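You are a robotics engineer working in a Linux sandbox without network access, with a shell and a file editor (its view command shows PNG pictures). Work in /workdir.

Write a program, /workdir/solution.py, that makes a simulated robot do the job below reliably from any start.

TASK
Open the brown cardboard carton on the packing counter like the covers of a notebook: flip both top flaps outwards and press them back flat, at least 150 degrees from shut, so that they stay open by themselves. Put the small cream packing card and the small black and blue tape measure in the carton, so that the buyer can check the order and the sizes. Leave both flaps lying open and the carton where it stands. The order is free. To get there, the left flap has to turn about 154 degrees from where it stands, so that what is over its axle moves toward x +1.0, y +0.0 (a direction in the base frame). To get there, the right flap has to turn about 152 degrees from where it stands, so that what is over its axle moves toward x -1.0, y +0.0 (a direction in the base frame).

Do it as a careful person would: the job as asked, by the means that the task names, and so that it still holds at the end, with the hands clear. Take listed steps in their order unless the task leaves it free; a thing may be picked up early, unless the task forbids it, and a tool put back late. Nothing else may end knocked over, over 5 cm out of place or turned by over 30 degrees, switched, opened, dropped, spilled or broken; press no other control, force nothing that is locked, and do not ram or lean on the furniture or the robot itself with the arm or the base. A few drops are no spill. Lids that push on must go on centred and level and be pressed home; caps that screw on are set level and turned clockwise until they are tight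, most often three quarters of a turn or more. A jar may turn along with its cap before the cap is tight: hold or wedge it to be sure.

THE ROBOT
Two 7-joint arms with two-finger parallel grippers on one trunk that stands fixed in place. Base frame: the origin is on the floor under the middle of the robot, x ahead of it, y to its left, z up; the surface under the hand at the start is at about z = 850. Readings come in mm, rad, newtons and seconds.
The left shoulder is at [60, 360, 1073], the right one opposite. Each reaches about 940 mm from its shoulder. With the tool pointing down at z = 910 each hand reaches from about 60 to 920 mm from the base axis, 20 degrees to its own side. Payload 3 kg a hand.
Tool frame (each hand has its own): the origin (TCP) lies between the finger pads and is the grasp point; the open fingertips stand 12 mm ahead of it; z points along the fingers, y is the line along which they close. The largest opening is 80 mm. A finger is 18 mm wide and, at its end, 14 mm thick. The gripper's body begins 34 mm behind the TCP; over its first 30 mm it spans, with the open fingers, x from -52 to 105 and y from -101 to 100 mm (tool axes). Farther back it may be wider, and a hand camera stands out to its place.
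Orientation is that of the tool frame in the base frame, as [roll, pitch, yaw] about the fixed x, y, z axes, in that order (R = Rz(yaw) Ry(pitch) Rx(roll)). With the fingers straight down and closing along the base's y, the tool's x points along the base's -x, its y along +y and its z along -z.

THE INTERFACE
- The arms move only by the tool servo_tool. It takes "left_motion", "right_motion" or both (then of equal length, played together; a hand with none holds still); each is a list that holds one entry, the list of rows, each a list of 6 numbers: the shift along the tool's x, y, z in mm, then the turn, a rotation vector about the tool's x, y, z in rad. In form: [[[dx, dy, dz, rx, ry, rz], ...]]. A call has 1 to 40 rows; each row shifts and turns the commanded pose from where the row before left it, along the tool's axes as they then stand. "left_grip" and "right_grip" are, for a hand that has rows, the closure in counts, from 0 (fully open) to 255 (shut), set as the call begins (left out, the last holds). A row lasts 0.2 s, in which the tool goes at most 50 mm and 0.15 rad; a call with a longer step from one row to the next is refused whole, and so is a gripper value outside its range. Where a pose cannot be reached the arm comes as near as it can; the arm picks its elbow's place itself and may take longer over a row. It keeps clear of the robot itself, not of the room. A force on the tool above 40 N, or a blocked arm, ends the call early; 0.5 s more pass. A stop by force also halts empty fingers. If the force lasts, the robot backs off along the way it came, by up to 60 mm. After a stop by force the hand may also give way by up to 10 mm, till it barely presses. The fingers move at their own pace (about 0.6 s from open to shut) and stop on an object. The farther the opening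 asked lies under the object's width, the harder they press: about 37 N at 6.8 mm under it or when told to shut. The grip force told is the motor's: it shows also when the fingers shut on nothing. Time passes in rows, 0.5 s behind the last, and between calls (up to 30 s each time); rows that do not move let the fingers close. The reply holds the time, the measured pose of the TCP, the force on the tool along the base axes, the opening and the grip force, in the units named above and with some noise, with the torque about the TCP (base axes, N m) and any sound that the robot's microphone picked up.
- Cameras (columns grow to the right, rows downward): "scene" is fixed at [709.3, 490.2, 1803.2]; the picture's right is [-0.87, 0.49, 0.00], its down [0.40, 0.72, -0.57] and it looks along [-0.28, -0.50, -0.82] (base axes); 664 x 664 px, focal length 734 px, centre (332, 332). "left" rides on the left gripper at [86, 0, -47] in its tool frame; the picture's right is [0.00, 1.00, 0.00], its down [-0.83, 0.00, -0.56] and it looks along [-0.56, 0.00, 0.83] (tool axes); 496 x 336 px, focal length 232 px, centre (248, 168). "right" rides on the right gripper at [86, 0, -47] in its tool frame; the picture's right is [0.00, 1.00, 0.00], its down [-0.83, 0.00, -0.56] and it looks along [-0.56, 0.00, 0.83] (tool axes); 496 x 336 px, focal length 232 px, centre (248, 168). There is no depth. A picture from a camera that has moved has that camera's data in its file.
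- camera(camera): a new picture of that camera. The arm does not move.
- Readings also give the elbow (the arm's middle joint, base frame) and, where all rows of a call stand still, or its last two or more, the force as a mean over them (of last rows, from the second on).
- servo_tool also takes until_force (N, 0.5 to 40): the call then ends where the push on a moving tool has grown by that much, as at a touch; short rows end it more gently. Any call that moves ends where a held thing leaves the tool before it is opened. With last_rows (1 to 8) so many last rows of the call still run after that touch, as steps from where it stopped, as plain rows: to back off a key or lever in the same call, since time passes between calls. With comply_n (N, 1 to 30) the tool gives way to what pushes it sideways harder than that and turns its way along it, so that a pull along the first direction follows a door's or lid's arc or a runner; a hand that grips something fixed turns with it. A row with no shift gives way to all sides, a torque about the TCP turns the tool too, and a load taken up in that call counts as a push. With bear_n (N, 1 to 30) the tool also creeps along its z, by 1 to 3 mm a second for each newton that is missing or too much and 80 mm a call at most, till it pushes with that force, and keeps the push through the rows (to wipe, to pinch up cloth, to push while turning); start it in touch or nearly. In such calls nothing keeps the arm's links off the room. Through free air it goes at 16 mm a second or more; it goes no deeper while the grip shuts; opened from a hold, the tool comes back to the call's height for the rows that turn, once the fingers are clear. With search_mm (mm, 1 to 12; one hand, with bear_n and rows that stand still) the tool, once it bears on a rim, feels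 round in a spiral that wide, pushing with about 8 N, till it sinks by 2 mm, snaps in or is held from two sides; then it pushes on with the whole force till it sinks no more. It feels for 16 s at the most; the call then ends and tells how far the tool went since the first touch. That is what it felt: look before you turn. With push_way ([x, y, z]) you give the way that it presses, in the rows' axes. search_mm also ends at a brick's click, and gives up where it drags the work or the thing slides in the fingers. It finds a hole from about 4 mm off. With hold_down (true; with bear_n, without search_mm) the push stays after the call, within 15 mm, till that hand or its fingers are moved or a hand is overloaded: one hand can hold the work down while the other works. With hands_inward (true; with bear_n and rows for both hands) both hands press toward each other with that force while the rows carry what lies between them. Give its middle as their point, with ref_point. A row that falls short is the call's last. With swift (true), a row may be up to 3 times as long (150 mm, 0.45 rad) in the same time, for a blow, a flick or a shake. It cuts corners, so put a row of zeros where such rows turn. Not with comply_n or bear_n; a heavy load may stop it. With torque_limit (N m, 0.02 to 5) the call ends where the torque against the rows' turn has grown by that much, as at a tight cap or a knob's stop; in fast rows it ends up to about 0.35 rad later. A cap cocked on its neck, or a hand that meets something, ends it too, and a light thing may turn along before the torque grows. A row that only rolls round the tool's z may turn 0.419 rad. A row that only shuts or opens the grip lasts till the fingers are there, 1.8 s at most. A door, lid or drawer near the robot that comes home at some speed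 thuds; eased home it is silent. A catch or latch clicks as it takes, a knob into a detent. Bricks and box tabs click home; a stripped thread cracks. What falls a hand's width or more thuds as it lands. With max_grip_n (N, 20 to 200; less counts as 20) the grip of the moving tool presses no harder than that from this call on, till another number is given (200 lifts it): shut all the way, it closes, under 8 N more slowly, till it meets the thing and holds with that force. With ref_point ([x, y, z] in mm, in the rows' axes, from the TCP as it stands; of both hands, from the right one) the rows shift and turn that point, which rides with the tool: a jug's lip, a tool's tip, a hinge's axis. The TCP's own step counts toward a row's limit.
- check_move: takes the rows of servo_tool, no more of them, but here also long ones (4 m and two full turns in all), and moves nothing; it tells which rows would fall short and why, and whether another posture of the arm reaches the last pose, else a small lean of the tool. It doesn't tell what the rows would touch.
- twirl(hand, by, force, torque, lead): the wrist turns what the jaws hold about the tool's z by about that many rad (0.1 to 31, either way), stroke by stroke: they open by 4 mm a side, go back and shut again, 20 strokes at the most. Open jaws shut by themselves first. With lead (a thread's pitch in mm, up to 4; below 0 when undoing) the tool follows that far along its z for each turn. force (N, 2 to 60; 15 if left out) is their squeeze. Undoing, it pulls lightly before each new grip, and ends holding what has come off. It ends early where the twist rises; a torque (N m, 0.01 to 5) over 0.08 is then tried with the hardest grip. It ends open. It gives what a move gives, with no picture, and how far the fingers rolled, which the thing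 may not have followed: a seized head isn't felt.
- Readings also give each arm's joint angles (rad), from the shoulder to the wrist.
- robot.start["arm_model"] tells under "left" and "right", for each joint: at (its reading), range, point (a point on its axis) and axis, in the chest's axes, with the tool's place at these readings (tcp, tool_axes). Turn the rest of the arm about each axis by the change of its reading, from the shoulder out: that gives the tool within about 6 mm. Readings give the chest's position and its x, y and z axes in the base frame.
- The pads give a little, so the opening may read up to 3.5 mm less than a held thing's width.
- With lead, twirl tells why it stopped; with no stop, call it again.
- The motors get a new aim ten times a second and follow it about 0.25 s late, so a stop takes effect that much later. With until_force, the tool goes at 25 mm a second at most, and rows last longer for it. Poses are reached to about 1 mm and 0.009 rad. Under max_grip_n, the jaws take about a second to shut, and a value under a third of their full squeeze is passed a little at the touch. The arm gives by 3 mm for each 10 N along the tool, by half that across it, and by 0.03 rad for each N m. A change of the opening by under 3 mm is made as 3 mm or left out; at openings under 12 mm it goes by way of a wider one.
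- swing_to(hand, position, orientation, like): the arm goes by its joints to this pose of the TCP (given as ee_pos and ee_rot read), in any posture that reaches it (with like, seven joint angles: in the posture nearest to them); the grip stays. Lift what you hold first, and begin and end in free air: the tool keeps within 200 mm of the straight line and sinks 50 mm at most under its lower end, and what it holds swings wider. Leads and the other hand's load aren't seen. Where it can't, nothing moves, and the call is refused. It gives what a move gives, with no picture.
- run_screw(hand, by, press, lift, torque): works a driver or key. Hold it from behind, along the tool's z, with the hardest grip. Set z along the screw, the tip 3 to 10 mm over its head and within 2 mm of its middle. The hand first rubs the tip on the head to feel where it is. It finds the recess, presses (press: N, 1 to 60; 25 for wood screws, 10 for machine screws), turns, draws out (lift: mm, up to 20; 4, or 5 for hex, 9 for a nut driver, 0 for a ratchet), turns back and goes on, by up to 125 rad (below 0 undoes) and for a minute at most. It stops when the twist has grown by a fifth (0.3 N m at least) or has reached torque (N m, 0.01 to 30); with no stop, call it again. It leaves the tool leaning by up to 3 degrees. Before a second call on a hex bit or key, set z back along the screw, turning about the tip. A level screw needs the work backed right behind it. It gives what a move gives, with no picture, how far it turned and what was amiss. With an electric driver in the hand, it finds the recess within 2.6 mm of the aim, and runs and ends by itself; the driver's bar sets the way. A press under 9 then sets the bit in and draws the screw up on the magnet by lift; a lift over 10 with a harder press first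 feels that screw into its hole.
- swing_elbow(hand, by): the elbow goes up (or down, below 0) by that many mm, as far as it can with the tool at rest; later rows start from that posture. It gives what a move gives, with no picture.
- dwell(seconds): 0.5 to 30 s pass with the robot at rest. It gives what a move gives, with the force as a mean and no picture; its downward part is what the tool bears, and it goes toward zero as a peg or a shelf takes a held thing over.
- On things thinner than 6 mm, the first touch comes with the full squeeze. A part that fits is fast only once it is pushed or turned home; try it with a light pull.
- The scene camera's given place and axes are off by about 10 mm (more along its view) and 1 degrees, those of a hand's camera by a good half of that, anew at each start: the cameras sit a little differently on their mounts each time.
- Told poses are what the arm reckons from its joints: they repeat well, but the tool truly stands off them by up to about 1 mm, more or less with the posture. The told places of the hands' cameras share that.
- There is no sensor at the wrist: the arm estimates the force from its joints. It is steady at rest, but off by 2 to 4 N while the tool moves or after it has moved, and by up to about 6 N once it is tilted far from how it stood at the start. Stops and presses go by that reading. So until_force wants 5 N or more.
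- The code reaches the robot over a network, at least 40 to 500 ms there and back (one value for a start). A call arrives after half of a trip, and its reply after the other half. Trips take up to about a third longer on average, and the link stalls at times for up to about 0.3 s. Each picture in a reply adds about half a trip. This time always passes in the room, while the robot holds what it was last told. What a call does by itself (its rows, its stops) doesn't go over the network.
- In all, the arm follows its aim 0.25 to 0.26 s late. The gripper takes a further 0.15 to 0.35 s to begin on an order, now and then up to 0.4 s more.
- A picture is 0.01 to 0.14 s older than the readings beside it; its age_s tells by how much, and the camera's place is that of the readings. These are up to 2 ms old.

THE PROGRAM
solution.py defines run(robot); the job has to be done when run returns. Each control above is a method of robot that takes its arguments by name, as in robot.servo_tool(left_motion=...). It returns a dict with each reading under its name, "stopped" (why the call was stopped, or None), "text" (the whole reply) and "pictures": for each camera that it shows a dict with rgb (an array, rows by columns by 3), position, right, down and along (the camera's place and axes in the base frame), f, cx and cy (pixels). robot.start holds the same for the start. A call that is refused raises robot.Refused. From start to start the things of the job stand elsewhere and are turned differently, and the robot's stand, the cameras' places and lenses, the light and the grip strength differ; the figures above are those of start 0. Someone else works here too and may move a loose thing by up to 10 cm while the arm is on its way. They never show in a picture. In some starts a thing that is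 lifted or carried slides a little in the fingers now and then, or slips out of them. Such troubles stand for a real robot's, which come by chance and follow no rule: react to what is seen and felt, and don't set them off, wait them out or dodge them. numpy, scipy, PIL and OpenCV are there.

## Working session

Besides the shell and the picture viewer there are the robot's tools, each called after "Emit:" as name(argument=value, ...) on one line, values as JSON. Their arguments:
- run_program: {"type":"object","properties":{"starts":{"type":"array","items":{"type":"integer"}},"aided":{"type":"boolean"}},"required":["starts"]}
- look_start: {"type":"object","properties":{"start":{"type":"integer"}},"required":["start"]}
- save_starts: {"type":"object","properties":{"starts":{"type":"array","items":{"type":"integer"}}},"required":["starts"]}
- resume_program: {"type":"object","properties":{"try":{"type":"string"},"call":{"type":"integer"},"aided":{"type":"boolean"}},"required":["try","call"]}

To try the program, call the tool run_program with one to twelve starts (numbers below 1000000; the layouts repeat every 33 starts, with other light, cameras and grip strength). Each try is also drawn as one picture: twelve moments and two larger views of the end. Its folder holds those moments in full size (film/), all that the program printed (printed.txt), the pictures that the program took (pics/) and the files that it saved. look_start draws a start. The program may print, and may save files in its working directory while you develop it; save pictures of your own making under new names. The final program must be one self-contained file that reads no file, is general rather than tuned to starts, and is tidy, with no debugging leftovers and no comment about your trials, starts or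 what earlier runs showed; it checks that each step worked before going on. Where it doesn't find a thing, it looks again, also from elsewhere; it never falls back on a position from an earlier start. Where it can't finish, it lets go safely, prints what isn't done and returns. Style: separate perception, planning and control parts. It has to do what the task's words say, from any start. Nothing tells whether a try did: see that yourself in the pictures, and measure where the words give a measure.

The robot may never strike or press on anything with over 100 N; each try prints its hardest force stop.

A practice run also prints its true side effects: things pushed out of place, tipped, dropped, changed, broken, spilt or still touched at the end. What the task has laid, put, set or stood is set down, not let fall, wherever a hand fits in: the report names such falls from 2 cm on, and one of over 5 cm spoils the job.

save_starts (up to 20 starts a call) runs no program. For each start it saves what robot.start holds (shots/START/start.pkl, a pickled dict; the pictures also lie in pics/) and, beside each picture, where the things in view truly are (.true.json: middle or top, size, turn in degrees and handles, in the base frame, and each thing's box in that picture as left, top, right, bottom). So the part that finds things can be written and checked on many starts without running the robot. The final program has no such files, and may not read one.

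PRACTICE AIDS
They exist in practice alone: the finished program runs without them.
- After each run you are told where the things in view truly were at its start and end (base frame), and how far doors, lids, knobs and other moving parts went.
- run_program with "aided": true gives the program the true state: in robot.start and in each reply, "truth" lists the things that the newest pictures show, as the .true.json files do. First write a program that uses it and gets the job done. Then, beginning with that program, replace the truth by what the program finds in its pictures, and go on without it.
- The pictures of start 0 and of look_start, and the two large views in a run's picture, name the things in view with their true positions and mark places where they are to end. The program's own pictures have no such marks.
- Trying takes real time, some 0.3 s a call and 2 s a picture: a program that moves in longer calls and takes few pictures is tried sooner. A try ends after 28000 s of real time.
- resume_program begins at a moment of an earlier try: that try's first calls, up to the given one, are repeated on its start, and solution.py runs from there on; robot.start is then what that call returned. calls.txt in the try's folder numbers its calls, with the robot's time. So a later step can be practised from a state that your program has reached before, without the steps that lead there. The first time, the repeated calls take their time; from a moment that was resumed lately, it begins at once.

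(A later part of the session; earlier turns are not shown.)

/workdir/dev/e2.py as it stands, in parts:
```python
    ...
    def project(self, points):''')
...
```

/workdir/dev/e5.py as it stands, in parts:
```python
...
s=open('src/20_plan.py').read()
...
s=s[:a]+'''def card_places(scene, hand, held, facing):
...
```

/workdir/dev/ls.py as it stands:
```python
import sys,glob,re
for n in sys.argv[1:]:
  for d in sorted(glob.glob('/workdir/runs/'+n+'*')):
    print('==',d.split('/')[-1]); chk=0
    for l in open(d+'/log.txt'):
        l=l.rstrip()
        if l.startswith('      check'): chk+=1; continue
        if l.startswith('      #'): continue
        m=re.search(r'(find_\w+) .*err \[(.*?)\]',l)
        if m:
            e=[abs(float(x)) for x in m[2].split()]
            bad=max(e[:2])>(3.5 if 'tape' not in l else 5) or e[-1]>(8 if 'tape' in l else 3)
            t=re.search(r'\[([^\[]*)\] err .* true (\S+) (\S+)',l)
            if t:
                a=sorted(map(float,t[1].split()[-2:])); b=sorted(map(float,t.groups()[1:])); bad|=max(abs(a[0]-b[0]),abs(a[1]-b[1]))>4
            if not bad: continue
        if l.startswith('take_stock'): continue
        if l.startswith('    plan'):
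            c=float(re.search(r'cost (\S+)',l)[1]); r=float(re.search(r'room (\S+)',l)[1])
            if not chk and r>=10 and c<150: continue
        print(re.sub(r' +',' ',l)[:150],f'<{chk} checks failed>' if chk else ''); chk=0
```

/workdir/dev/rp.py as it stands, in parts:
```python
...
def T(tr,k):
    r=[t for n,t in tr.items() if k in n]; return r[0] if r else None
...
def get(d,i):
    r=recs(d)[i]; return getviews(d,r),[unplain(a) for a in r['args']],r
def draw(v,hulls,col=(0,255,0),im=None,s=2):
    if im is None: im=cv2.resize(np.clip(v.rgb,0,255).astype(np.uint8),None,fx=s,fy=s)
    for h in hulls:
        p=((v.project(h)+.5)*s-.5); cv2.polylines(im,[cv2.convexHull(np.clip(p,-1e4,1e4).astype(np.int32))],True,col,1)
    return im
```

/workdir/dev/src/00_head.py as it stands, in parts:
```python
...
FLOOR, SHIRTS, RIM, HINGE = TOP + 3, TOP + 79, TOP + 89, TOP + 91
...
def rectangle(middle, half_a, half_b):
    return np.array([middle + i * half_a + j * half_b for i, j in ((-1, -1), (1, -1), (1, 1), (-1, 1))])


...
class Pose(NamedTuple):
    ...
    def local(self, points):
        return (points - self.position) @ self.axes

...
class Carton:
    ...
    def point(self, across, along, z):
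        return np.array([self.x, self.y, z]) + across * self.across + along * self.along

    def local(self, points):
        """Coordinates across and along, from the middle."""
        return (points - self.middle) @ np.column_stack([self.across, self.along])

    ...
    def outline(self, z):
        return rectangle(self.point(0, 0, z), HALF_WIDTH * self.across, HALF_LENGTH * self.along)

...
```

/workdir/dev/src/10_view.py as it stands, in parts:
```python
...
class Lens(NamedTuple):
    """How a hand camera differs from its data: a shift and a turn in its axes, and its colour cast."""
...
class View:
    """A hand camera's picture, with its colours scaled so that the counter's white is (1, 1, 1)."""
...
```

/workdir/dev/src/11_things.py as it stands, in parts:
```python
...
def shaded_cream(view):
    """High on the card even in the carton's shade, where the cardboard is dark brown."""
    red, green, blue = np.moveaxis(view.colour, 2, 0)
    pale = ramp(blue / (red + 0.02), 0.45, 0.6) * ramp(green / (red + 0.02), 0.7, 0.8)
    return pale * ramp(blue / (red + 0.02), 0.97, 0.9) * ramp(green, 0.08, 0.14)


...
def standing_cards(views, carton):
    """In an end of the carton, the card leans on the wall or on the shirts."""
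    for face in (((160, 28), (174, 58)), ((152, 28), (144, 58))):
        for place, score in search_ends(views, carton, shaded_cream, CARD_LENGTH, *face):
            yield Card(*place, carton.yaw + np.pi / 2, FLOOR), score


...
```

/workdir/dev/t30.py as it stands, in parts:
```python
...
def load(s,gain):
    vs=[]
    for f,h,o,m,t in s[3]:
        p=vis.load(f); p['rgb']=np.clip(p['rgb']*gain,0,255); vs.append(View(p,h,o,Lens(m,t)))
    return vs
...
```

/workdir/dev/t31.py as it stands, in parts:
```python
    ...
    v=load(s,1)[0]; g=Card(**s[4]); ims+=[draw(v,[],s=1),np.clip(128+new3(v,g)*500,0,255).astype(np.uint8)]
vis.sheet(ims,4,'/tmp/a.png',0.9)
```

```bash
cd /workdir && python3 dev/ls.py 051 | cut -c1-170 | grep -v "^open_flap\|^put_\|END" | head -120; cat dev/t39.py
```

```text
== 051_start10
 [1] find_bottle 12 [898.4 100.4] true ([900.0, 100.0, 956.0], 0) 2.6s 
shift_bottle 
 [4] find_bottle 1 [900.7 100.4] true ([900.0, 100.0, 956.0], 0) 0.1s 
 [5] find_bottle 1 [898.9 100.5] true ([900.0, 100.0, 956.0], 0) 0.1s 
 [6] find_bottle 1 [947.1 98.5] true ([947.0, 99.0, 956.0], 0) 0.1s 
 [10] find_bottle 2 [946.5 97.6] true ([947.0, 99.0, 956.0], 0) 0.1s 
 [15] find_bottle 2 [946.2 98. ] true ([947.0, 99.0, 956.0], 0) 0.0s 
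 [20] find_bottle 2 [946.2 97.4] true ([947.0, 99.0, 956.0], 0) 0.0s 
 plan left [467.8 284.4 965.4] z [0.03, 0.21, -0.98] cost 138 room 6 open 80 2.3s 
 plan left [468.3 285.3 965.4] z [0.04, 0.2, -0.98] cost 138 room 6 open 80 3.2s 
 plan left [ 676.1 125.5 1036. ] z [0.01, 0.21, -0.98] cost 59 room 9 open 80 0.3s 
 [26] find_bottle 2 [945.4 98.7] true ([947.0, 99.0, 956.0], 0) 0.0s 
 [34] held seen [ 643.2 6.8 1042.4] 1018.3 true ([644.0, 3.0, 1043.0], 1019.0) 
 plan right [ 683.6 -188.8 1050.4] z [-0.4, 0.1, -0.91] cost 141 room 8 open 13 0.8s 
 card before [664.0, -185.0, 908.0] 85 [856.0, 960.0] 
 card after [673.0, -188.0, 892.0] 81 [854.0, 929.0] 
 card out [672.0, -199.0, 888.0] 64 [854.0, 922.0] 
 [37] find_bottle 2 [945.8 98.7] true ([947.0, 99.0, 956.0], 0) 0.1s 
== 051_start12
 [1] find_bottle 12 [948.4 50.4] true None 0.5s 
 [8] find_bottle 2 [947.1 49.9] true ([950.0, 50.0, 956.0], 0) 0.7s 
 plan left [705. 214.8 967. ] z [-0.0, 0.0, -1.0] cost 462 room 24 open 80 13.5s 
 plan left [705.6 216.1 967. ] z [0.0, 0.0, -1.0] cost 474 room 23 open 80 10.0s 
 [10] find_tape 1 [704.8 222.9 883.5] 23 True err [-1.2 9.9 0.5 19.7] 4.9s 
 plan left [ 592.3 -126.5 1041. ] z [0.0, 0.0, -1.0] cost 450 room 15 open 80 3.2s <2 checks failed>
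 [15] find_bottle 2 [944.8 52.7] true ([950.0, 50.0, 956.0], 0) 0.0s 
 [20] find_bottle 2 [945.1 52.7] true ([950.0, 50.0, 956.0], 0) 0.3s 
 plan right [ 572.2 -135.5 1045.5] z [0.32, 0.13, -0.94] cost 209 room 19 open 80 10.1s 
 plan right [ 572.4 -137.6 1045.5] z [0.32, 0.13, -0.94] cost 210 room 19 open 80 4.9s 
 plan right [ 812. 18. 1040.] z [0.32, 0.12, -0.94] cost 62 room 7 open 80 0.9s 
 [26] find_bottle 2 [946.8 51.8] true ([950.0, 50.0, 956.0], 0) 0.0s 
 [37] held seen [ 683.4 19. 1032.2] 997.1 true ([683.0, 16.0, 1034.0], 997.0) 
 card before [522.0, -94.0, 906.0] 85 [854.0, 959.0] 
 card after [512.0, -106.0, 888.0] 63 [854.0, 922.0] 
 card out [512.0, -106.0, 888.0] 63 [854.0, 922.0] 
 [38] find_card 1 None 0.1s 
 [40] find_card 2 [512.7 -98.4 853.5] 21 err [ 0.7 7.6 -34.5 0.5] 0.2s 
 [41] find_bottle 2 [948.8 50. ] true ([950.0, 50.0, 956.0], 0) 0.3s 
== 051_start17
 [1] find_bottle 12 [899.8 100.9] true ([900.0, 100.0, 956.0], 0) 0.6s 
 [7] find_card 2 [ 508.9 -423.8 850.5] -0 err [-1.1 -3.8 0.5 -0.1] 0.8s 
 [8] find_bottle 2 None 1.4s 
 plan left [602.8 288.7 967. ] z [-0.0, -0.0, -1.0] cost 394 room 15 open 80 12.5s 
 plan left [600.7 289.5 967. ] z [-0.0, -0.0, -1.0] cost 393 room 16 open 80 9.0s 
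 plan left [ 511.6 14.4 1041. ] z [0.0, 0.0, -1.0] cost 385 room 40 open 80 0.4s 
 [13] find_tape 2 [511.8 16.9 962.5] 166 True err [-0.2 0.9 0.5 9.1] 0.2s 
 [15] find_bottle 2 None 0.2s 
 [19] find_card 2 [ 508.8 -424.5 850.5] -0 err [-1.2 -4.5 0.5 -0.5] 0.1s 
 [20] find_bottle 2 None 0.1s 
 plan right [ 761.8 -11. 1036. ] z [0.2, -0.07, -0.98] cost 66 room 8 open 80 0.7s 
 [26] find_bottle 2 None 0.1s 
 [34] held seen [ 602.2 51.5 1045.5] 1021.8 true ([603.0, 49.0, 1044.0], 1020.0) 
 plan right [ 475.1 119. 1043. ] z [-0.23, -0.42, -0.88] cost 161 room 8 open 13 0.7s 
 card before [465.0, 97.0, 902.0] 85 [854.0, 949.0] 
 card after [469.0, 101.0, 892.0] 81 [854.0, 929.0] 
 card out [476.0, 99.0, 890.0] 72 [854.0, 926.0] 
 [35] find_card 1 [453.5 82.6 853.5] 160 err [-22.5 -16.4 -36.5 1.3] 0.0s 
 [37] find_bottle 2 None 0.1s 
== 051_start2
 [1] find_bottle 12 [796.3 151.2] true ([800.0, 150.0, 956.0], 0) 4.3s 
 [6] find_tape 2 [467. 271.5 883.5] 162 True err [-2. -2.5 0.5 -8.7] 1.2s 
 [8] find_bottle 2 [793.7 153.2] true ([800.0, 150.0, 956.0], 0) 0.1s 
 plan left [480.1 312.5 953.4] z [-0.17, -0.55, -0.82] cost 341 room 8 open 80 6.2s 
 plan left [473.1 299.4 962.5] z [-0.05, -0.34, -0.94] cost 330 room 16 open 80 6.3s 
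 plan left [472.8 299.2 962.5] z [-0.05, -0.34, -0.94] cost 330 room 16 open 80 2.9s 
 [11] find_tape 1 None 0.8s 
 SETBACK the tape is not where it was 
 [13] find_tape 2 [468.1 268.4 866. ] 175 False err [ -0.9 -5.6 -17. 3.7] 1.6s 
 [15] find_bottle 2 [794.3 152.1] true ([800.0, 150.0, 956.0], 0) 0.1s 
 [18] find_tape 2 [467.7 269.9 883.5] 161 True err [ -1.3 -4.1 0.5 -10. ] 1.4s 
 [20] find_bottle 2 [794.1 151.6] true ([800.0, 150.0, 956.0], 0) 0.1s 
 plan left [481.8 310.6 953.4] z [-0.19, -0.54, -0.82] cost 307 room 5 open 80 3.0s 
 plan left [471.6 288.8 965.4] z [-0.04, -0.2, -0.98] cost 124 room 7 open 80 2.8s 
 [23] find_tape 1 None 0.3s 
 [27] find_bottle 2 [794.2 152.5] true ([800.0, 150.0, 956.0], 0) 0.1s 
 plan right [ 261.9 -496.9 939.4] z [0.57, 0.72, -0.4] cost 62 room 6 open 80 4.4s 
 plan right [ 263.3 -495.2 939.4] z [0.57, 0.72, -0.4] cost 27 room 5 open 80 0.5s 
 [35] held seen [ 482.3 91.2 1040.7] 1016.4 true ([483.0, 91.0, 1041.0], 1016.0) 
 plan right [ 533.1 -103.8 1051. ] z [-0.53, 0.07, -0.84] cost 121 room 7 open 13 0.8s 
 card before [513.0, -101.0, 903.0] 85 [855.0, 951.0] 
 card after [518.0, -103.0, 892.0] 81 [854.0, 929.0] 
 card out [518.0, -103.0, 892.0] 81 [854.0, 929.0] 
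 [36] find_card 1 None 0.1s 
 [38] find_card 2 None 0.5s 
 [39] find_bottle 2 [794. 151.7] true ([800.0, 150.0, 956.0], 0) 0.1s 
 [40] find_card 9 [ 512.8 -111.8 853.5] 90 err [ -5.2 -8.8 -38.5 1. ] 0.4s 
== 051_start3
 [1] find_bottle 12 [849. 150.5] true ([850.0, 150.0, 956.0], 0) 3.1s 
shift_bottle 
 [4] find_bottle 1 [850.2 150.8] true ([850.0, 150.0, 956.0], 0) 0.2s 
 [5] find_bottle 1 [848.9 151.4] true ([850.0, 150.0, 956.0], 0) 0.3s 
 [6] find_bottle 1 [871.5 148.3] true ([872.0, 148.0, 956.0], 0) 0.1s 
 [10] find_bottle 2 None 0.2s 
 [15] find_bottle 2 None 0.1s 
 [20] find_bottle 2 None 0.0s 
 plan left [ 592.8 217.5 1036. ] z [-0.01, 0.21, -0.98] cost 73 room 9 open 80 0.4s 
 [26] find_bottle 2 None 0.1s 
 plan right [ 313.7 -478.9 939.4] z [0.57, 0.72, -0.4] cost 38 room 6 open 80 5.7s 
 plan right [ 315.8 -477.2 939.4] z [0.58, 0.71, -0.4] cost 27 room 5 open 80 0.5s 
 [34] held seen [ 571.5 97.7 1040. ] 1015.1 true ([572.0, 97.0, 1039.0], 1014.0) 
 plan right [ 629.7 -94.5 1050.1] z [-0.53, 0.05, -0.84] cost 117 room 7 open 13 0.9s 
 card before [609.0, -92.0, 903.0] 85 [855.0, 950.0] 
 card after [613.0, -94.0, 892.0] 81 [854.0, 929.0] 
 card out [614.0, -106.0, 888.0] 63 [854.0, 922.0] 
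 [35] find_card 1 [ 580.6 -105. 853.5] 93 err [-33.4 1. -34.5 -0.2] 0.0s 
 [37] find_bottle 2 None 0.0s 
== 051_start31
 [1] find_bottle 12 [798.7 250.5] true ([800.0, 250.0, 956.0], 0) 2.3s 
 [8] find_bottle 2 [798.5 249.5] true ([800.0, 250.0, 956.0], 0) 0.2s 
 plan left [485.4 464.2 962.5] z [-0.13, 0.32, -0.94] cost 398 room 16 open 80 3.6s 
 plan left [485.5 463.3 962.5] z [-0.14, 0.31, -0.94] cost 397 room 14 open 80 2.4s 
 plan left [ 603. 163.5 1041. ] z [-0.23, 0.26, -0.94] cost 358 room 18 open 80 0.7s 
 [15] find_bottle 2 [798.7 249.9] true ([800.0, 250.0, 956.0], 0) 0.5s <1 checks failed>
 [20] find_bottle 2 [798.4 250.5] true ([800.0, 250.0, 956.0], 0) 0.0s 
 [26] find_bottle 2 [800.2 248.4] true ([800.0, 250.0, 956.0], 0) 0.1s 
 [37] held seen [ 518.8 208.7 1026.2] 990.9 true ([518.0, 209.0, 1027.0], 991.0) 
 card before [404.0, 35.0, 901.0] 85 [854.0, 948.0] 
 card after [392.0, 30.0, 886.0] 58 [854.0, 918.0] 
 card out [392.0, 30.0, 886.0] 58 [854.0, 918.0] 
# end-gap scores on recorded views
exec(open('/workdir/dev/rp.py').read())
ds=[os.path.basename(d) for p in sys.argv[1:] for d in sorted(glob.glob(f'../runs/{p}*')) if os.path.exists(d+'/rec.pkl')]
out={k:[] for k in ('tape+','tape-','card+','card-')}
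for d in ds:
    R=recs(d); seen=set()
    for i,r in enumerate(R):
        if r['fn'] not in ('find_card','find_tape') or not r['truth']: continue
        key=tuple(v[0] for v in r['views'])
        if key in seen: continue
        seen.add(key)
        try: vs,a,_=get(d,i)
        except Exception: continue
        c=a[0].carton
        for name,f,tn in (('tape',standing_tapes,'tape measure'),('card',standing_cards,'packing card')):
            t=T(r['truth'],tn); l=c.local(np.array(t['centre'])); inn=abs(l[0])<115 and 135<abs(l[1])<185 and t['centre'][2]<905
            fits=list(f(vs,c)); 
            pos=[s for x,s in fits if inn and c.local(x.middle)[1]*l[1]>0]; neg=[s for x,s in fits if not(inn and c.local(x.middle)[1]*l[1]>0)]
            tag=(d[:3]+'_'+d.split('start')[1],i,len(vs))
            if pos and (len(vs)>1 or r['fn']=='find_'+name): out[name+'+'].append((round(float(max(pos)),2),)+tag)
            out[name+'-'].append((round(float(max(neg)),2),)+tag+(round(np.degrees(min(c.plus_angle,c.minus_angle))),))
for k,v in out.items():
    if k[-1]=='-': print(k,len(v),sorted(v,reverse=True)[:8])
    else: print(k,'close',sorted(x for x in v if x[3]==1)[:30],'\n   far',sorted(x[0] for x in v if x[3]>1)[:60])
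```

```bash
cd /workdir && python3 dev/ls.py 051 | cut -c1-170 | grep -v "^open_flap\|^put_\|END\|find_bottle" | sed -n '/start4/,$p' | head -90; python3 dev/t39.py 051
```

```text
== 051_start4
 plan left [345.3 211.7 971. ] z [-0.0, -0.0, -1.0] cost 296 room 26 open 54 3.3s 
 plan left [345.7 210.3 971. ] z [-0.0, -0.0, -1.0] cost 295 room 25 open 54 5.3s 
 plan left [ 597.8 160. 1045. ] z [0.0, 0.0, -1.0] cost 294 room 40 open 54 0.5s 
 plan right [ 263.9 -527.5 939.4] z [0.57, 0.72, -0.4] cost 38 room 6 open 80 4.8s 
 [34] held seen [ 500.6 97.7 1045.7] 1021.9 true ([500.0, 97.0, 1046.0], 1022.0) 
 plan right [ 514.1 -93.9 1045.1] z [-0.46, 0.1, -0.88] cost 131 room 5 open 13 1.0s 
 card before [492.0, -90.0, 904.0] 85 [856.0, 952.0] 
 card after [497.0, -92.0, 892.0] 82 [854.0, 929.0] 
 card out [496.0, -103.0, 888.0] 64 [854.0, 923.0] 
 [35] find_card 1 [ 482.8 -100.1 853.5] 87 err [-13.2 2.9 -34.5 -0.4] 0.0s 
== 051_start5
 [12] find_card 2 None 1.2s 
 plan left [657.8 393.7 966.5] z [-0.31, -0.15, -0.94] cost 158 room 12 open 80 2.6s 
 plan left [650.5 389.3 965.4] z [-0.19, -0.09, -0.98] cost 127 room 6 open 80 1.6s 
 [18] find_card 2 None 0.8s 
 plan right [ 312.2 -498.5 939.4] z [0.57, 0.72, -0.4] cost 53 room 6 open 80 6.1s 
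 SETBACK the card is not where it was 
 plan right [ 312.2 -492.5 939.4] z [0.57, 0.72, -0.4] cost 61 room 6 open 80 4.9s 
 plan right [ 440.1 -339.3 969.4] z [-0.36, 0.35, -0.87] cost 164 room 16 open 26 0.9s 
 plan right [ 440.4 -337.9 969.4] z [-0.36, 0.35, -0.87] cost 164 room 14 open 26 0.7s 
 [35] held seen [ 551.1 47.2 1044. ] 1021.2 true ([552.0, 46.0, 1044.0], 1021.0) 
 plan right [ 651.1 -109.2 1044. ] z [0.42, 0.22, -0.88] cost 209 room 7 open 13 2.3s <4 checks failed>
 card before [670.0, -99.0, 904.0] 85 [855.0, 953.0] 
 card after [665.0, -101.0, 892.0] 81 [854.0, 929.0] 
 card out [661.0, -95.0, 890.0] 71 [854.0, 926.0] 
 [36] find_card 1 [ 671.1 -104.4 853.5] 126 err [ 10.1 -9.4 -36.5 0.4] 0.0s 
== 051_start6
 plan left [632.4 373.8 971. ] z [-0.0, -0.0, -1.0] cost 386 room 40 open 54 3.6s 
 plan left [632.9 371.3 971. ] z [-0.0, -0.0, -1.0] cost 386 room 40 open 54 1.7s 
 plan left [ 516.6 45.8 1045. ] z [0.0, 0.0, -1.0] cost 381 room 40 open 54 0.3s 
 plan right [ 362.5 -480.5 939.4] z [0.57, 0.72, -0.4] cost 38 room 6 open 80 5.2s 
 [34] held seen [ 624.7 88.1 1044. ] 1019.9 true ([626.0, 84.0, 1044.0], 1020.0) 
 plan right [ 775.1 19.9 1044.7] z [0.19, 0.44, -0.88] cost 214 room 8 open 13 0.6s 
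 card before [782.0, 39.0, 903.0] 85 [856.0, 950.0] 
 card after [779.0, 34.0, 892.0] 82 [854.0, 929.0] 
 card out [772.0, 36.0, 890.0] 72 [854.0, 926.0] 
 [35] find_card 1 None 0.5s 
 [37] find_card 2 None 0.2s 
 [39] find_card 9 None 1.4s 
 [40] find_card 9 None 1.1s 
 [41] find_card 9 None 1.5s 
 SETBACK the card is not in sight 
 [43] find_card 2 None 0.7s 
 [45] find_card 9 None 2.6s 
 [46] find_card 9 None 1.4s 
 [47] find_card 9 None 1.4s 
 SETBACK the card is not in sight 
 [49] find_card 2 None 0.4s 
 [51] find_card 9 None 1.0s 
 [52] find_card 9 None 2.0s 
 [53] find_card 9 None 2.4s 
 SETBACK the card is not in sight 
 [55] find_card 2 None 0.4s 
 [57] find_card 9 None 1.5s 
 [58] find_card 9 None 1.0s 
 [59] find_card 9 None 1.4s 
 SETBACK the card is not in sight 
 [61] find_card 2 None 0.3s 
 SETBACK the card is not in sight 
 [64] find_card 2 None 0.3s 
 SETBACK the card is not in sight 
 [67] find_card 2 None 0.3s 
 SETBACK the card is not in sight 
 [70] find_card 2 None 0.3s 
== 051_start7
shift_bottle 
 plan left [534.3 404. 965.4] z [0.1, -0.18, -0.98] cost 141 room 9 open 80 3.7s 
 plan left [ 638.8 235.3 1036. ] z [0.07, 0.2, -0.98] cost 78 room 11 open 80 1.8s <1 checks failed>
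 [34] held seen [ 594.3 94.6 1044.3] 1020.8 true ([593.0, 92.0, 1047.0], 1023.0) 
 plan right [ 491.1 -43.1 1046.7] z [0.47, -0.08, -0.88] cost 132 room 6 open 13 0.9s 
 card before [512.0, -48.0, 906.0] 85 [859.0, 954.0] 
 card after [507.0, -48.0, 892.0] 82 [854.0, 929.0] 
 card out [503.0, -58.0, 889.0] 65 [854.0, 923.0] 
 [35] find_card 1 [512.3 -59. 853.5] 71 err [ 9.3 -1. -35.5 -0.4] 0.1s 
== 051_start8
 [9] find_carton 1 [449.9 68.4 -46.3 162.7 1.1] err [-2.1 -3.6 -0.3] true 166.2 0.2 0.4s 
 plan left [ 563.4 182.2 1036. ] z [0.15, 0.14, -0.98] cost 83 room 9 open 80 0.2s 
 plan right [ 213.5 -170. 939.4] z [0.57, -0.72, -0.4] cost 76 room 6 open 80 4.5s 
 plan right [ 369.1 -369.9 969.4] z [-0.5, -0.01, -0.87] cost 28 room 9 open 80 1.2s 
 plan right [ 367.8 -369.7 969.4] z [-0.5, -0.0, -0.87] cost 28 room 9 open 80 0.8s 
 [27] held seen [ 464.9 94. 1043.3] 1020.0 true ([462.0, 96.0, 1045.0], 1021.0) 
 plan right [ 321.3 -17.7 1051.3] z [0.34, -0.24, -0.91] cost 150 room 9 open 13 0.6s 
 card before [336.0, -29.0, 909.0] 85 [858.0, 960.0] 
 card after [329.0, -25.0, 892.0] 82 [854.0, 929.0] 
 card out [321.0, -32.0, 889.0] 65 [854.0, 923.0] 
== 051_start9
 plan left [ 557.8 -11. 1036. ] z [0.07, -0.2, -0.98] cost 79 room 9 open 80 0.4s 
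 [27] held seen [ 511.4 131.7 1044.3] 1021.3 true ([512.0, 130.0, 1046.0], 1022.0) 
 plan right [ 439.9 280.2 1044.9] z [0.42, 0.22, -0.88] cost 188 room 7 open 13 0.8s 
tape+ close [(0.86, '051_12', 23, 1), (0.88, '051_31', 23, 1), (0.9, '051_8', 16, 1), (0.91, '051_6', 23, 1), (0.92, '051_9', 16, 1), (0.94, '051_7', 23, 1), (0.95, '051_17', 23, 1), (0.95, '051_5', 16, 1), (0.96, '051_2', 24, 1), (0.96, '051_3', 23, 1), (0.96, '051_4', 23, 1), (0.97, '051_10', 23, 1)] 
   far [0.83, 0.85, 0.86, 0.88, 0.9, 0.9, 0.9, 0.9, 0.91, 0.91, 0.91, 0.92, 0.92, 0.92, 0.93, 0.93, 0.93, 0.93, 0.93, 0.94, 0.94, 0.94, 0.95, 0.96, 0.96, 0.96, 0.96, 0.96, 0.97, 0.97, 0.97, 0.97, 0.97, 0.97, 0.98, 0.98, 0.98]
tape- 244 [(0.72, '051_12', 22, 1, 166), (0.71, '051_3', 35, 1, 165), (0.54, '051_4', 35, 1, 165), (0.51, '051_31', 38, 1, 166), (0.5, '051_10', 35, 1, 166), (0.45, '051_8', 28, 1, 164), (0.45, '051_7', 35, 1, 165), (0.41, '051_31', 40, 2, 166)]
card+ close [(0.21, '051_2', 36, 1), (0.41, '051_6', 35, 1), (0.43, '051_12', 38, 1), (0.45, '051_31', 38, 1), (0.68, '051_9', 28, 1), (0.74, '051_3', 35, 1), (0.81, '051_17', 35, 1), (0.82, '051_5', 36, 1), (0.88, '051_4', 35, 1), (0.88, '051_7', 35, 1), (0.88, '051_8', 28, 1), (0.98, '051_10', 35, 1)] 
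   far [0.0, 0.0, 0.0, 0.0, 0.0, 0.0, 0.0, 0.0, 0.0, 0.0, 0.0, 0.0, 0.0, 0.0, 0.0, 0.0, 0.01, 0.01, 0.01, 0.02, 0.22, 0.91, 0.92, 0.93]
card- 244 [(0.51, '051_6', 59, 9, 166), (0.51, '051_6', 41, 9, 166), (0.5, '051_6', 53, 9, 166), (0.49, '051_6', 47, 9, 167), (0.49, '051_2', 40, 9, 166), (0.45, '051_8', 16, 1, 164), (0.43, '051_6', 57, 9, 166), (0.42, '051_6', 51, 9, 166)]
```

```bash
cd /workdir && cat > dev/t42.py <<'EOF'
exec(open('/workdir/dev/rp.py').read())
def panel(d,i,k=0):
    vs,a,r=get(d,i); v=vs[k]; c=a[0].carton; t=T(r['truth'],'packing card'); end=np.sign(c.local(np.array(t['centre']))[1])
    im=draw(v,[c.outline(RIM),rectangle(c.point(0,0,SHIRTS+4),108*c.across,143*c.along)],s=3)
    p=v.project(c.point(0,end*160,900))*3; x,y=int(np.clip(p[0],210,im.shape[1]-210)),int(np.clip(p[1],170,im.shape[0]-170))
    im=im[y-170:y+170,x-210:x+210].copy(); cv2.putText(im,f'{d} {i} {k} '+str(np.round(c.local(v.position))),(4,16),0,.5,(255,255,0),1); return im
P=[panel('051_start6',35),panel('051_start2',36),panel('051_start12',38)]+[panel('051_start6',39,k) for k in range(9)]
cv2.imwrite('/tmp/a.png',np.vstack([np.hstack(P[i:i+3]) for i in range(0,12,3)])[...,::-1])
EOF
python3 dev/t42.py
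```

```text
(no output)
```

View /tmp/a.png

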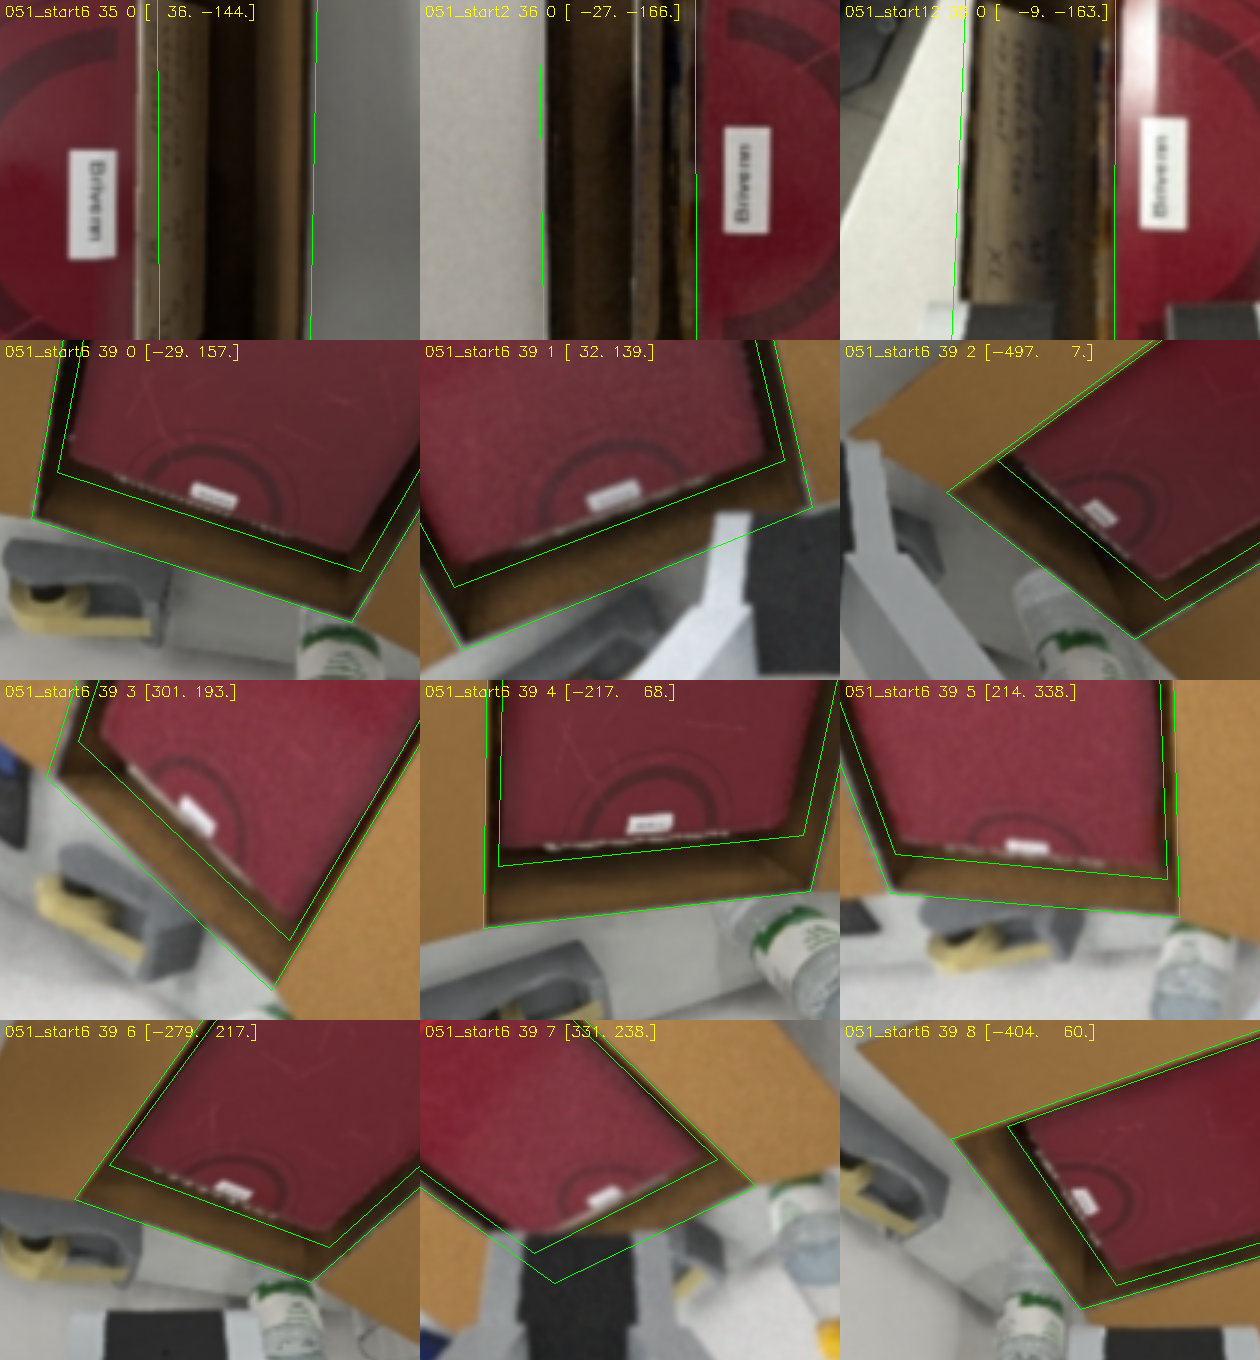

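```bash
cd /workdir && for s in 6 2 12 31; do grep -n -B3 -A1 "card out" runs/051_start$s/log.txt | cut -c1-130 | tail -4; grep "find_carton" runs/051_start$s/log.txt | tail -1 | cut -c1-80; done; cat > solution.py <<'EOF'
import numpy as np
from scipy.spatial.transform import Rotation
def run(robot):
    t=robot.camera(camera='right')['truth']; t=t.get('things',t) if isinstance(t,dict) else t
    c=[x for x in t if 'carton' in x['name']][0]; s=robot.start
    p=np.array(s['right_ee_pos']); R=Rotation.from_euler('xyz',s['right_ee_rot']).as_matrix()
    a=np.radians(c['yaw']+90); al=np.array([np.cos(a),np.sin(a),0]); al*=np.sign((p-c['centre'])@al)
    for sh in (45*al+[0,0,20],-90*al):
        r=robot.servo_tool(right_motion=[[[*map(float,R.T@sh/5),0,0,0]]*5]); print(r['right_ee_pos'],r['stopped'])
        robot.camera(camera='right')
EOF
```

```text
131-    card after [779.0, 34.0, 892.0] 82 [854.0, 929.0]
132-      #130 241.4 r 7 [ 774.4   20.6 1035.3] F [0.8, -0.9, 0.4] w 13.0 q [ 0.7  0.7 -0.4  1.2  0.7  0.9  1.9] ez 1255.0 
133:    card out [772.0, 36.0, 890.0] 72 [854.0, 926.0]
134-    [35] find_card 1 None 0.5s
    [69] find_carton 2 [630.1  79.5  76.4 166.3 167.8] err [0.1 0.5 0.4] true 16
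130-    card after [518.0, -103.0, 892.0] 81 [854.0, 929.0]
131-      #128 238.1 r 7 [ 532.7 -103.  1041.1] F [-0.7, -0.6, -1.2] w 13.0 q [ 0.9  0.3 -0.6  1.7  0.4  1.7  0.2] ez 1346.0 
132:    card out [518.0, -103.0, 892.0] 81 [854.0, 929.0]
133-    [36] find_card 1 None 0.1s
    [37] find_carton 2 [512.9  51.2  -0.  170.1 165.7] err [-2.1  1.2 -0. ] true
145-    card after [512.0, -106.0, 888.0] 63 [854.0, 922.0]
146-      #144 276.1 r 7 [ 526.  -111.1 1049.1] F [-1.8, -0.8, -0.4] w 13.2 q [ 1.  -0.  -0.7  2.2  0.9  1.1  1. ] ez 1390.1 
147:    card out [512.0, -106.0, 888.0] 63 [854.0, 922.0]
148-    [38] find_card 1 None 0.1s
    [39] find_carton 2 [663.9 -37.5 -69.5 169.  166.2] err [0.9 0.5 0.5] true 16
144-    card after [392.0, 30.0, 886.0] 58 [854.0, 918.0]
145-      #143 267.6 r 7 [ 382.4   50.5 1054.4] F [2.7, 1.2, 0.2] w 13.0 q [ 0.5  0.1  0.7  2.  -0.8  1.5 -0.7] ez 1375.8 
146:    card out [392.0, 30.0, 886.0] 58 [854.0, 918.0]
147-    [38] find_card 1 None 0.1s
    [39] find_carton 2 [499.2 153.9 -49.2 169.4 165.8] err [ 0.2 -0.1 -0.2] true
```

```bash
cd /workdir && grep " 241.4 s" runs/051_start6/calls.txt; grep " 238.1 s" runs/051_start2/calls.txt; grep " 276.1 s" runs/051_start12/calls.txt; grep " 267.6 s" runs/051_start31/calls.txt
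```

```text
132 241.4 s servo_tool
130 238.1 s servo_tool
146 276.1 s servo_tool
145 267.6 s servo_tool
```

Emit:
resume_program(try="051_start6", call=132, aided=true)

```text
start 6: the program ran to its end; ended at 245 s after 5 calls; force stops 0; side effects: none; picture: runs/052_start6/film.png
truly, at the start (base frame, mm): left flap middle [645.0, 139.0, 952.0], turned to 10.8 degrees (shut 0.0, open 170.0); right flap middle [615.0, 19.0, 954.0], turned to 12.9 degrees (shut 0.0, open 170.0); packing card middle [510.0, -370.0, 850.0], turned -90.0 degrees; unsealed red-marked Brivenn t-shirt carton middle [630.0, 79.0, 895.0], turned -104.0 degrees; tape measure middle [633.0, 372.0, 883.0], turned 65.0 degrees; rubber stamp middle [680.0, -280.0, 889.0], turned -90.0 degrees; bagged t-shirt middle [631.0, 77.0, 917.0]; bagged t-shirt middle [629.0, 79.0, 892.0]
truly, at the end (base frame, mm): left flap middle [671.0, 249.0, 955.0], turned to 166.1 degrees (shut 0.0, open 170.0); right flap middle [588.0, -91.0, 954.0], turned to 167.2 degrees (shut 0.0, open 170.0); packing card middle [772.0, 36.0, 890.0], turned -105.0 degrees; unsealed red-marked Brivenn t-shirt carton middle [630.0, 79.0, 895.0], turned -104.0 degrees; tape measure middle [475.0, 118.0, 887.0], turned 76.0 degrees; bagged t-shirt middle [628.0, 76.0, 917.0]; bagged t-shirt middle [628.0, 78.0, 892.0]; lid middle [900.0, 150.0, 1060.0], turned -90.0 degrees; bagged t-shirt middle [626.0, 79.0, 867.0]; water bottle middle [900.0, 150.0, 956.0], turned -90.0 degrees; tape dispenser middle [910.0, -70.0, 886.0], turned -90.0 degrees; tumbler middle [900.0, 270.0, 896.0], turned -90.0 degrees; rubber stamp middle [680.0, -280.0, 889.0], turned -90.0 degrees; ink pad middle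 [860.0, -270.0, 858.0], turned -90.0 degrees
truly, parts that move: left flap turns from 0 (shut) to 170 (open) degrees: 10.8 at the start, 3.1 to 166.1 on the way, 166.1 at the end; right flap turns from 0 (shut) to 170 (open) degrees: 12.9 at the start, 12.9 to 167.2 on the way, 167.2 at the end; cash box key turns from 0 (shut) to 90 (open) degrees: 0 at the start, 0 to 0 on the way, 0 at the end; cash box lid turns from 0 (shut) to 105 (open) degrees: -0 at the start, -0 to -0 on the way, -0 at the end
[818.5, 9.7, 1054.4] None
[730.5, 31.4, 1055.0] None
```

Emit:
resume_program(try="051_start2", call=130, aided=true)

```text
start 2: the program ran to its end; ended at 242 s after 5 calls; force stops 0; side effects: none; picture: runs/053_start2/film.png
truly, at the start (base frame, mm): left flap middle [582.0, 50.0, 952.0], turned to 10.8 degrees (shut 0.0, open 170.0); right flap middle [458.0, 50.0, 954.0], turned to 12.9 degrees (shut 0.0, open 170.0); packing card middle [410.0, -370.0, 850.0], turned -90.0 degrees; unsealed red-marked Brivenn t-shirt carton middle [520.0, 50.0, 895.0], turned -180.0 degrees; tape measure middle [469.0, 274.0, 883.0], turned 171.0 degrees; rubber stamp middle [580.0, -280.0, 889.0], turned -90.0 degrees; ink pad middle [760.0, -270.0, 858.0], turned -90.0 degrees; lid middle [800.0, 150.0, 1060.0], turned -90.0 degrees; bagged t-shirt middle [518.0, 48.0, 917.0]; tape dispenser middle [810.0, -70.0, 886.0], turned -90.0 degrees; bagged t-shirt middle [519.0, 51.0, 892.0]; bagged t-shirt middle [520.0, 53.0, 867.0]; cash box lid middle [741.0, -510.0, 913.0], turned to -0.0 degrees (shut 0.0, open 105.0)
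truly, at the end (base frame, mm): left flap middle [691.0, 50.0, 951.0], turned to 169.8 degrees (shut 0.0, open 170.0); right flap middle [341.0, 50.0, 956.0], turned to 165.2 degrees (shut 0.0, open 170.0); packing card middle [518.0, -103.0, 892.0], turned -1.0 degrees; unsealed red-marked Brivenn t-shirt carton middle [515.0, 50.0, 895.0], turned -180.0 degrees; tape measure middle [514.0, 213.0, 887.0], turned 1.0 degrees; bagged t-shirt middle [513.0, 49.0, 917.0]; bagged t-shirt middle [514.0, 51.0, 892.0]; bagged t-shirt middle [515.0, 54.0, 867.0]; rubber stamp middle [580.0, -280.0, 889.0], turned -90.0 degrees; tape dispenser middle [810.0, -70.0, 886.0], turned -90.0 degrees; lid middle [800.0, 150.0, 1060.0], turned -90.0 degrees; water bottle middle [800.0, 150.0, 956.0], turned -90.0 degrees; ink pad middle [760.0, -270.0, 858.0], turned -90.0 degrees
truly, parts that move: left flap turns from 0 (shut) to 170 (open) degrees: 10.8 at the start, 10.8 to 169.8 on the way, 169.8 at the end; right flap turns from 0 (shut) to 170 (open) degrees: 12.9 at the start, -0 to 165.2 on the way, 165.2 at the end; cash box lid turns from 0 (shut) to 105 (open) degrees: -0 at the start, -0 to -0 on the way, -0 at the end; cash box key turns from 0 (shut) to 90 (open) degrees: 0 at the start, 0 to 0 on the way, 0 at the end; iron heat dial turns from 0 (shut) to 270 (open) degrees: 0 at the start, 0 to 0 on the way, 0 at the end
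[533.3, -147.8, 1060.4] None
[533.0, -58.0, 1060.0] None
```

Emit:
resume_program(try="051_start31", call=145, aided=true)

```text
start 31: the program ran to its end; ended at 272 s after 5 calls; force stops 0; side effects: none; picture: runs/054_start31/film.png
truly, at the start (base frame, mm): left flap middle [539.0, 109.0, 952.0], turned to 10.8 degrees (shut 0.0, open 170.0); right flap middle [457.0, 202.0, 954.0], turned to 12.9 degrees (shut 0.0, open 170.0); packing card middle [410.0, -270.0, 850.0], turned -90.0 degrees; unsealed red-marked Brivenn t-shirt carton middle [498.0, 155.0, 895.0], turned 131.0 degrees; tape measure middle [475.0, 489.0, 883.0], turned -156.0 degrees; lid middle [800.0, 250.0, 1060.0], turned -90.0 degrees; bagged t-shirt middle [495.0, 155.0, 917.0]; rubber stamp middle [580.0, -180.0, 889.0], turned -90.0 degrees; bagged t-shirt middle [498.0, 156.0, 892.0]; iron plug middle [885.0, 590.0, 1050.0], turned -90.0 degrees; bagged t-shirt middle [501.0, 157.0, 867.0]; water bottle middle [800.0, 250.0, 956.0], turned -90.0 degrees
truly, at the end (base frame, mm): left flap middle [613.0, 21.0, 953.0], turned to 167.9 degrees (shut 0.0, open 170.0); right flap middle [385.0, 286.0, 955.0], turned to 165.7 degrees (shut 0.0, open 170.0); packing card middle [392.0, 30.0, 886.0], turned -49.0 degrees; unsealed red-marked Brivenn t-shirt carton middle [499.0, 154.0, 895.0], turned 131.0 degrees; tape measure middle [622.0, 262.0, 887.0], turned 130.0 degrees; bagged t-shirt middle [497.0, 154.0, 917.0]; bagged t-shirt middle [499.0, 155.0, 892.0]; bagged t-shirt middle [502.0, 156.0, 867.0]; rubber stamp middle [580.0, -180.0, 889.0], turned -90.0 degrees; lid middle [800.0, 250.0, 1060.0], turned -90.0 degrees; water bottle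 middle [800.0, 250.0, 956.0], turned -90.0 degrees; tape dispenser middle [810.0, 30.0, 886.0], turned -90.0 degrees
truly, parts that move: left flap turns from 0 (shut) to 170 (open) degrees: 10.8 at the start, 10.8 to 167.9 on the way, 167.9 at the end; right flap turns from 0 (shut) to 170 (open) degrees: 12.9 at the start, 0.3 to 165.7 on the way, 165.7 at the end; cash box key turns from 0 (shut) to 90 (open) degrees: 0 at the start, 0 to 0 on the way, 0 at the end; cash box lid turns from 0 (shut) to 105 (open) degrees: -0 at the start, -0 to -0 on the way, -0 at the end; iron heat dial turns from 0 (shut) to 270 (open) degrees: 0 at the start, 0 to 0 on the way, 0 at the end
[348.9, 21.2, 1073.6] None
[416.1, 80.3, 1074.9] None
```

```bash
cd /workdir && cat > dev/t43.py <<'EOF'
exec(open('/workdir/dev/rp.py').read())
P=[];CASES=[]
for d,i,e in (('051_start6',35,'052_start6'),('051_start2',36,'053_start2'),('051_start31',38,'054_start31')):
    vs,a,r=get(d,i); c=a[0].carton; t=T(r['truth'],'packing card'); end=np.sign(c.local(np.array(t['centre']))[1]); lens=Lens(*r['views'][0][3:])
    for f in [f for f in sorted(glob.glob(f'../runs/{e}/pics/*right.png'))][-3:]:
        v=View(vis.load(f),'right',13.,lens); CASES.append((v,c,end))
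        sc=max(s for x,s in standing_cards([v],c) if c.local(x.middle)[1]*end>0)
        im=draw(v,[c.outline(RIM)],s=1); m=(shaded_cream(v)*255).astype(np.uint8)
        im=np.vstack([im,np.dstack([m]*3)])[:, 40:466].copy(); cv2.putText(im,f'{d} {sc:.2f} '+str(np.round(c.local(v.position))),(4,16),0,.5,(255,255,0),1); P.append(cv2.resize(im,None,fx=.8,fy=.8))
cv2.imwrite('/tmp/a.png',np.vstack([np.hstack(P[i:i+3]) for i in range(0,9,3)])[...,::-1])
EOF
python3 dev/t43.py
```

```text
(no output)
```

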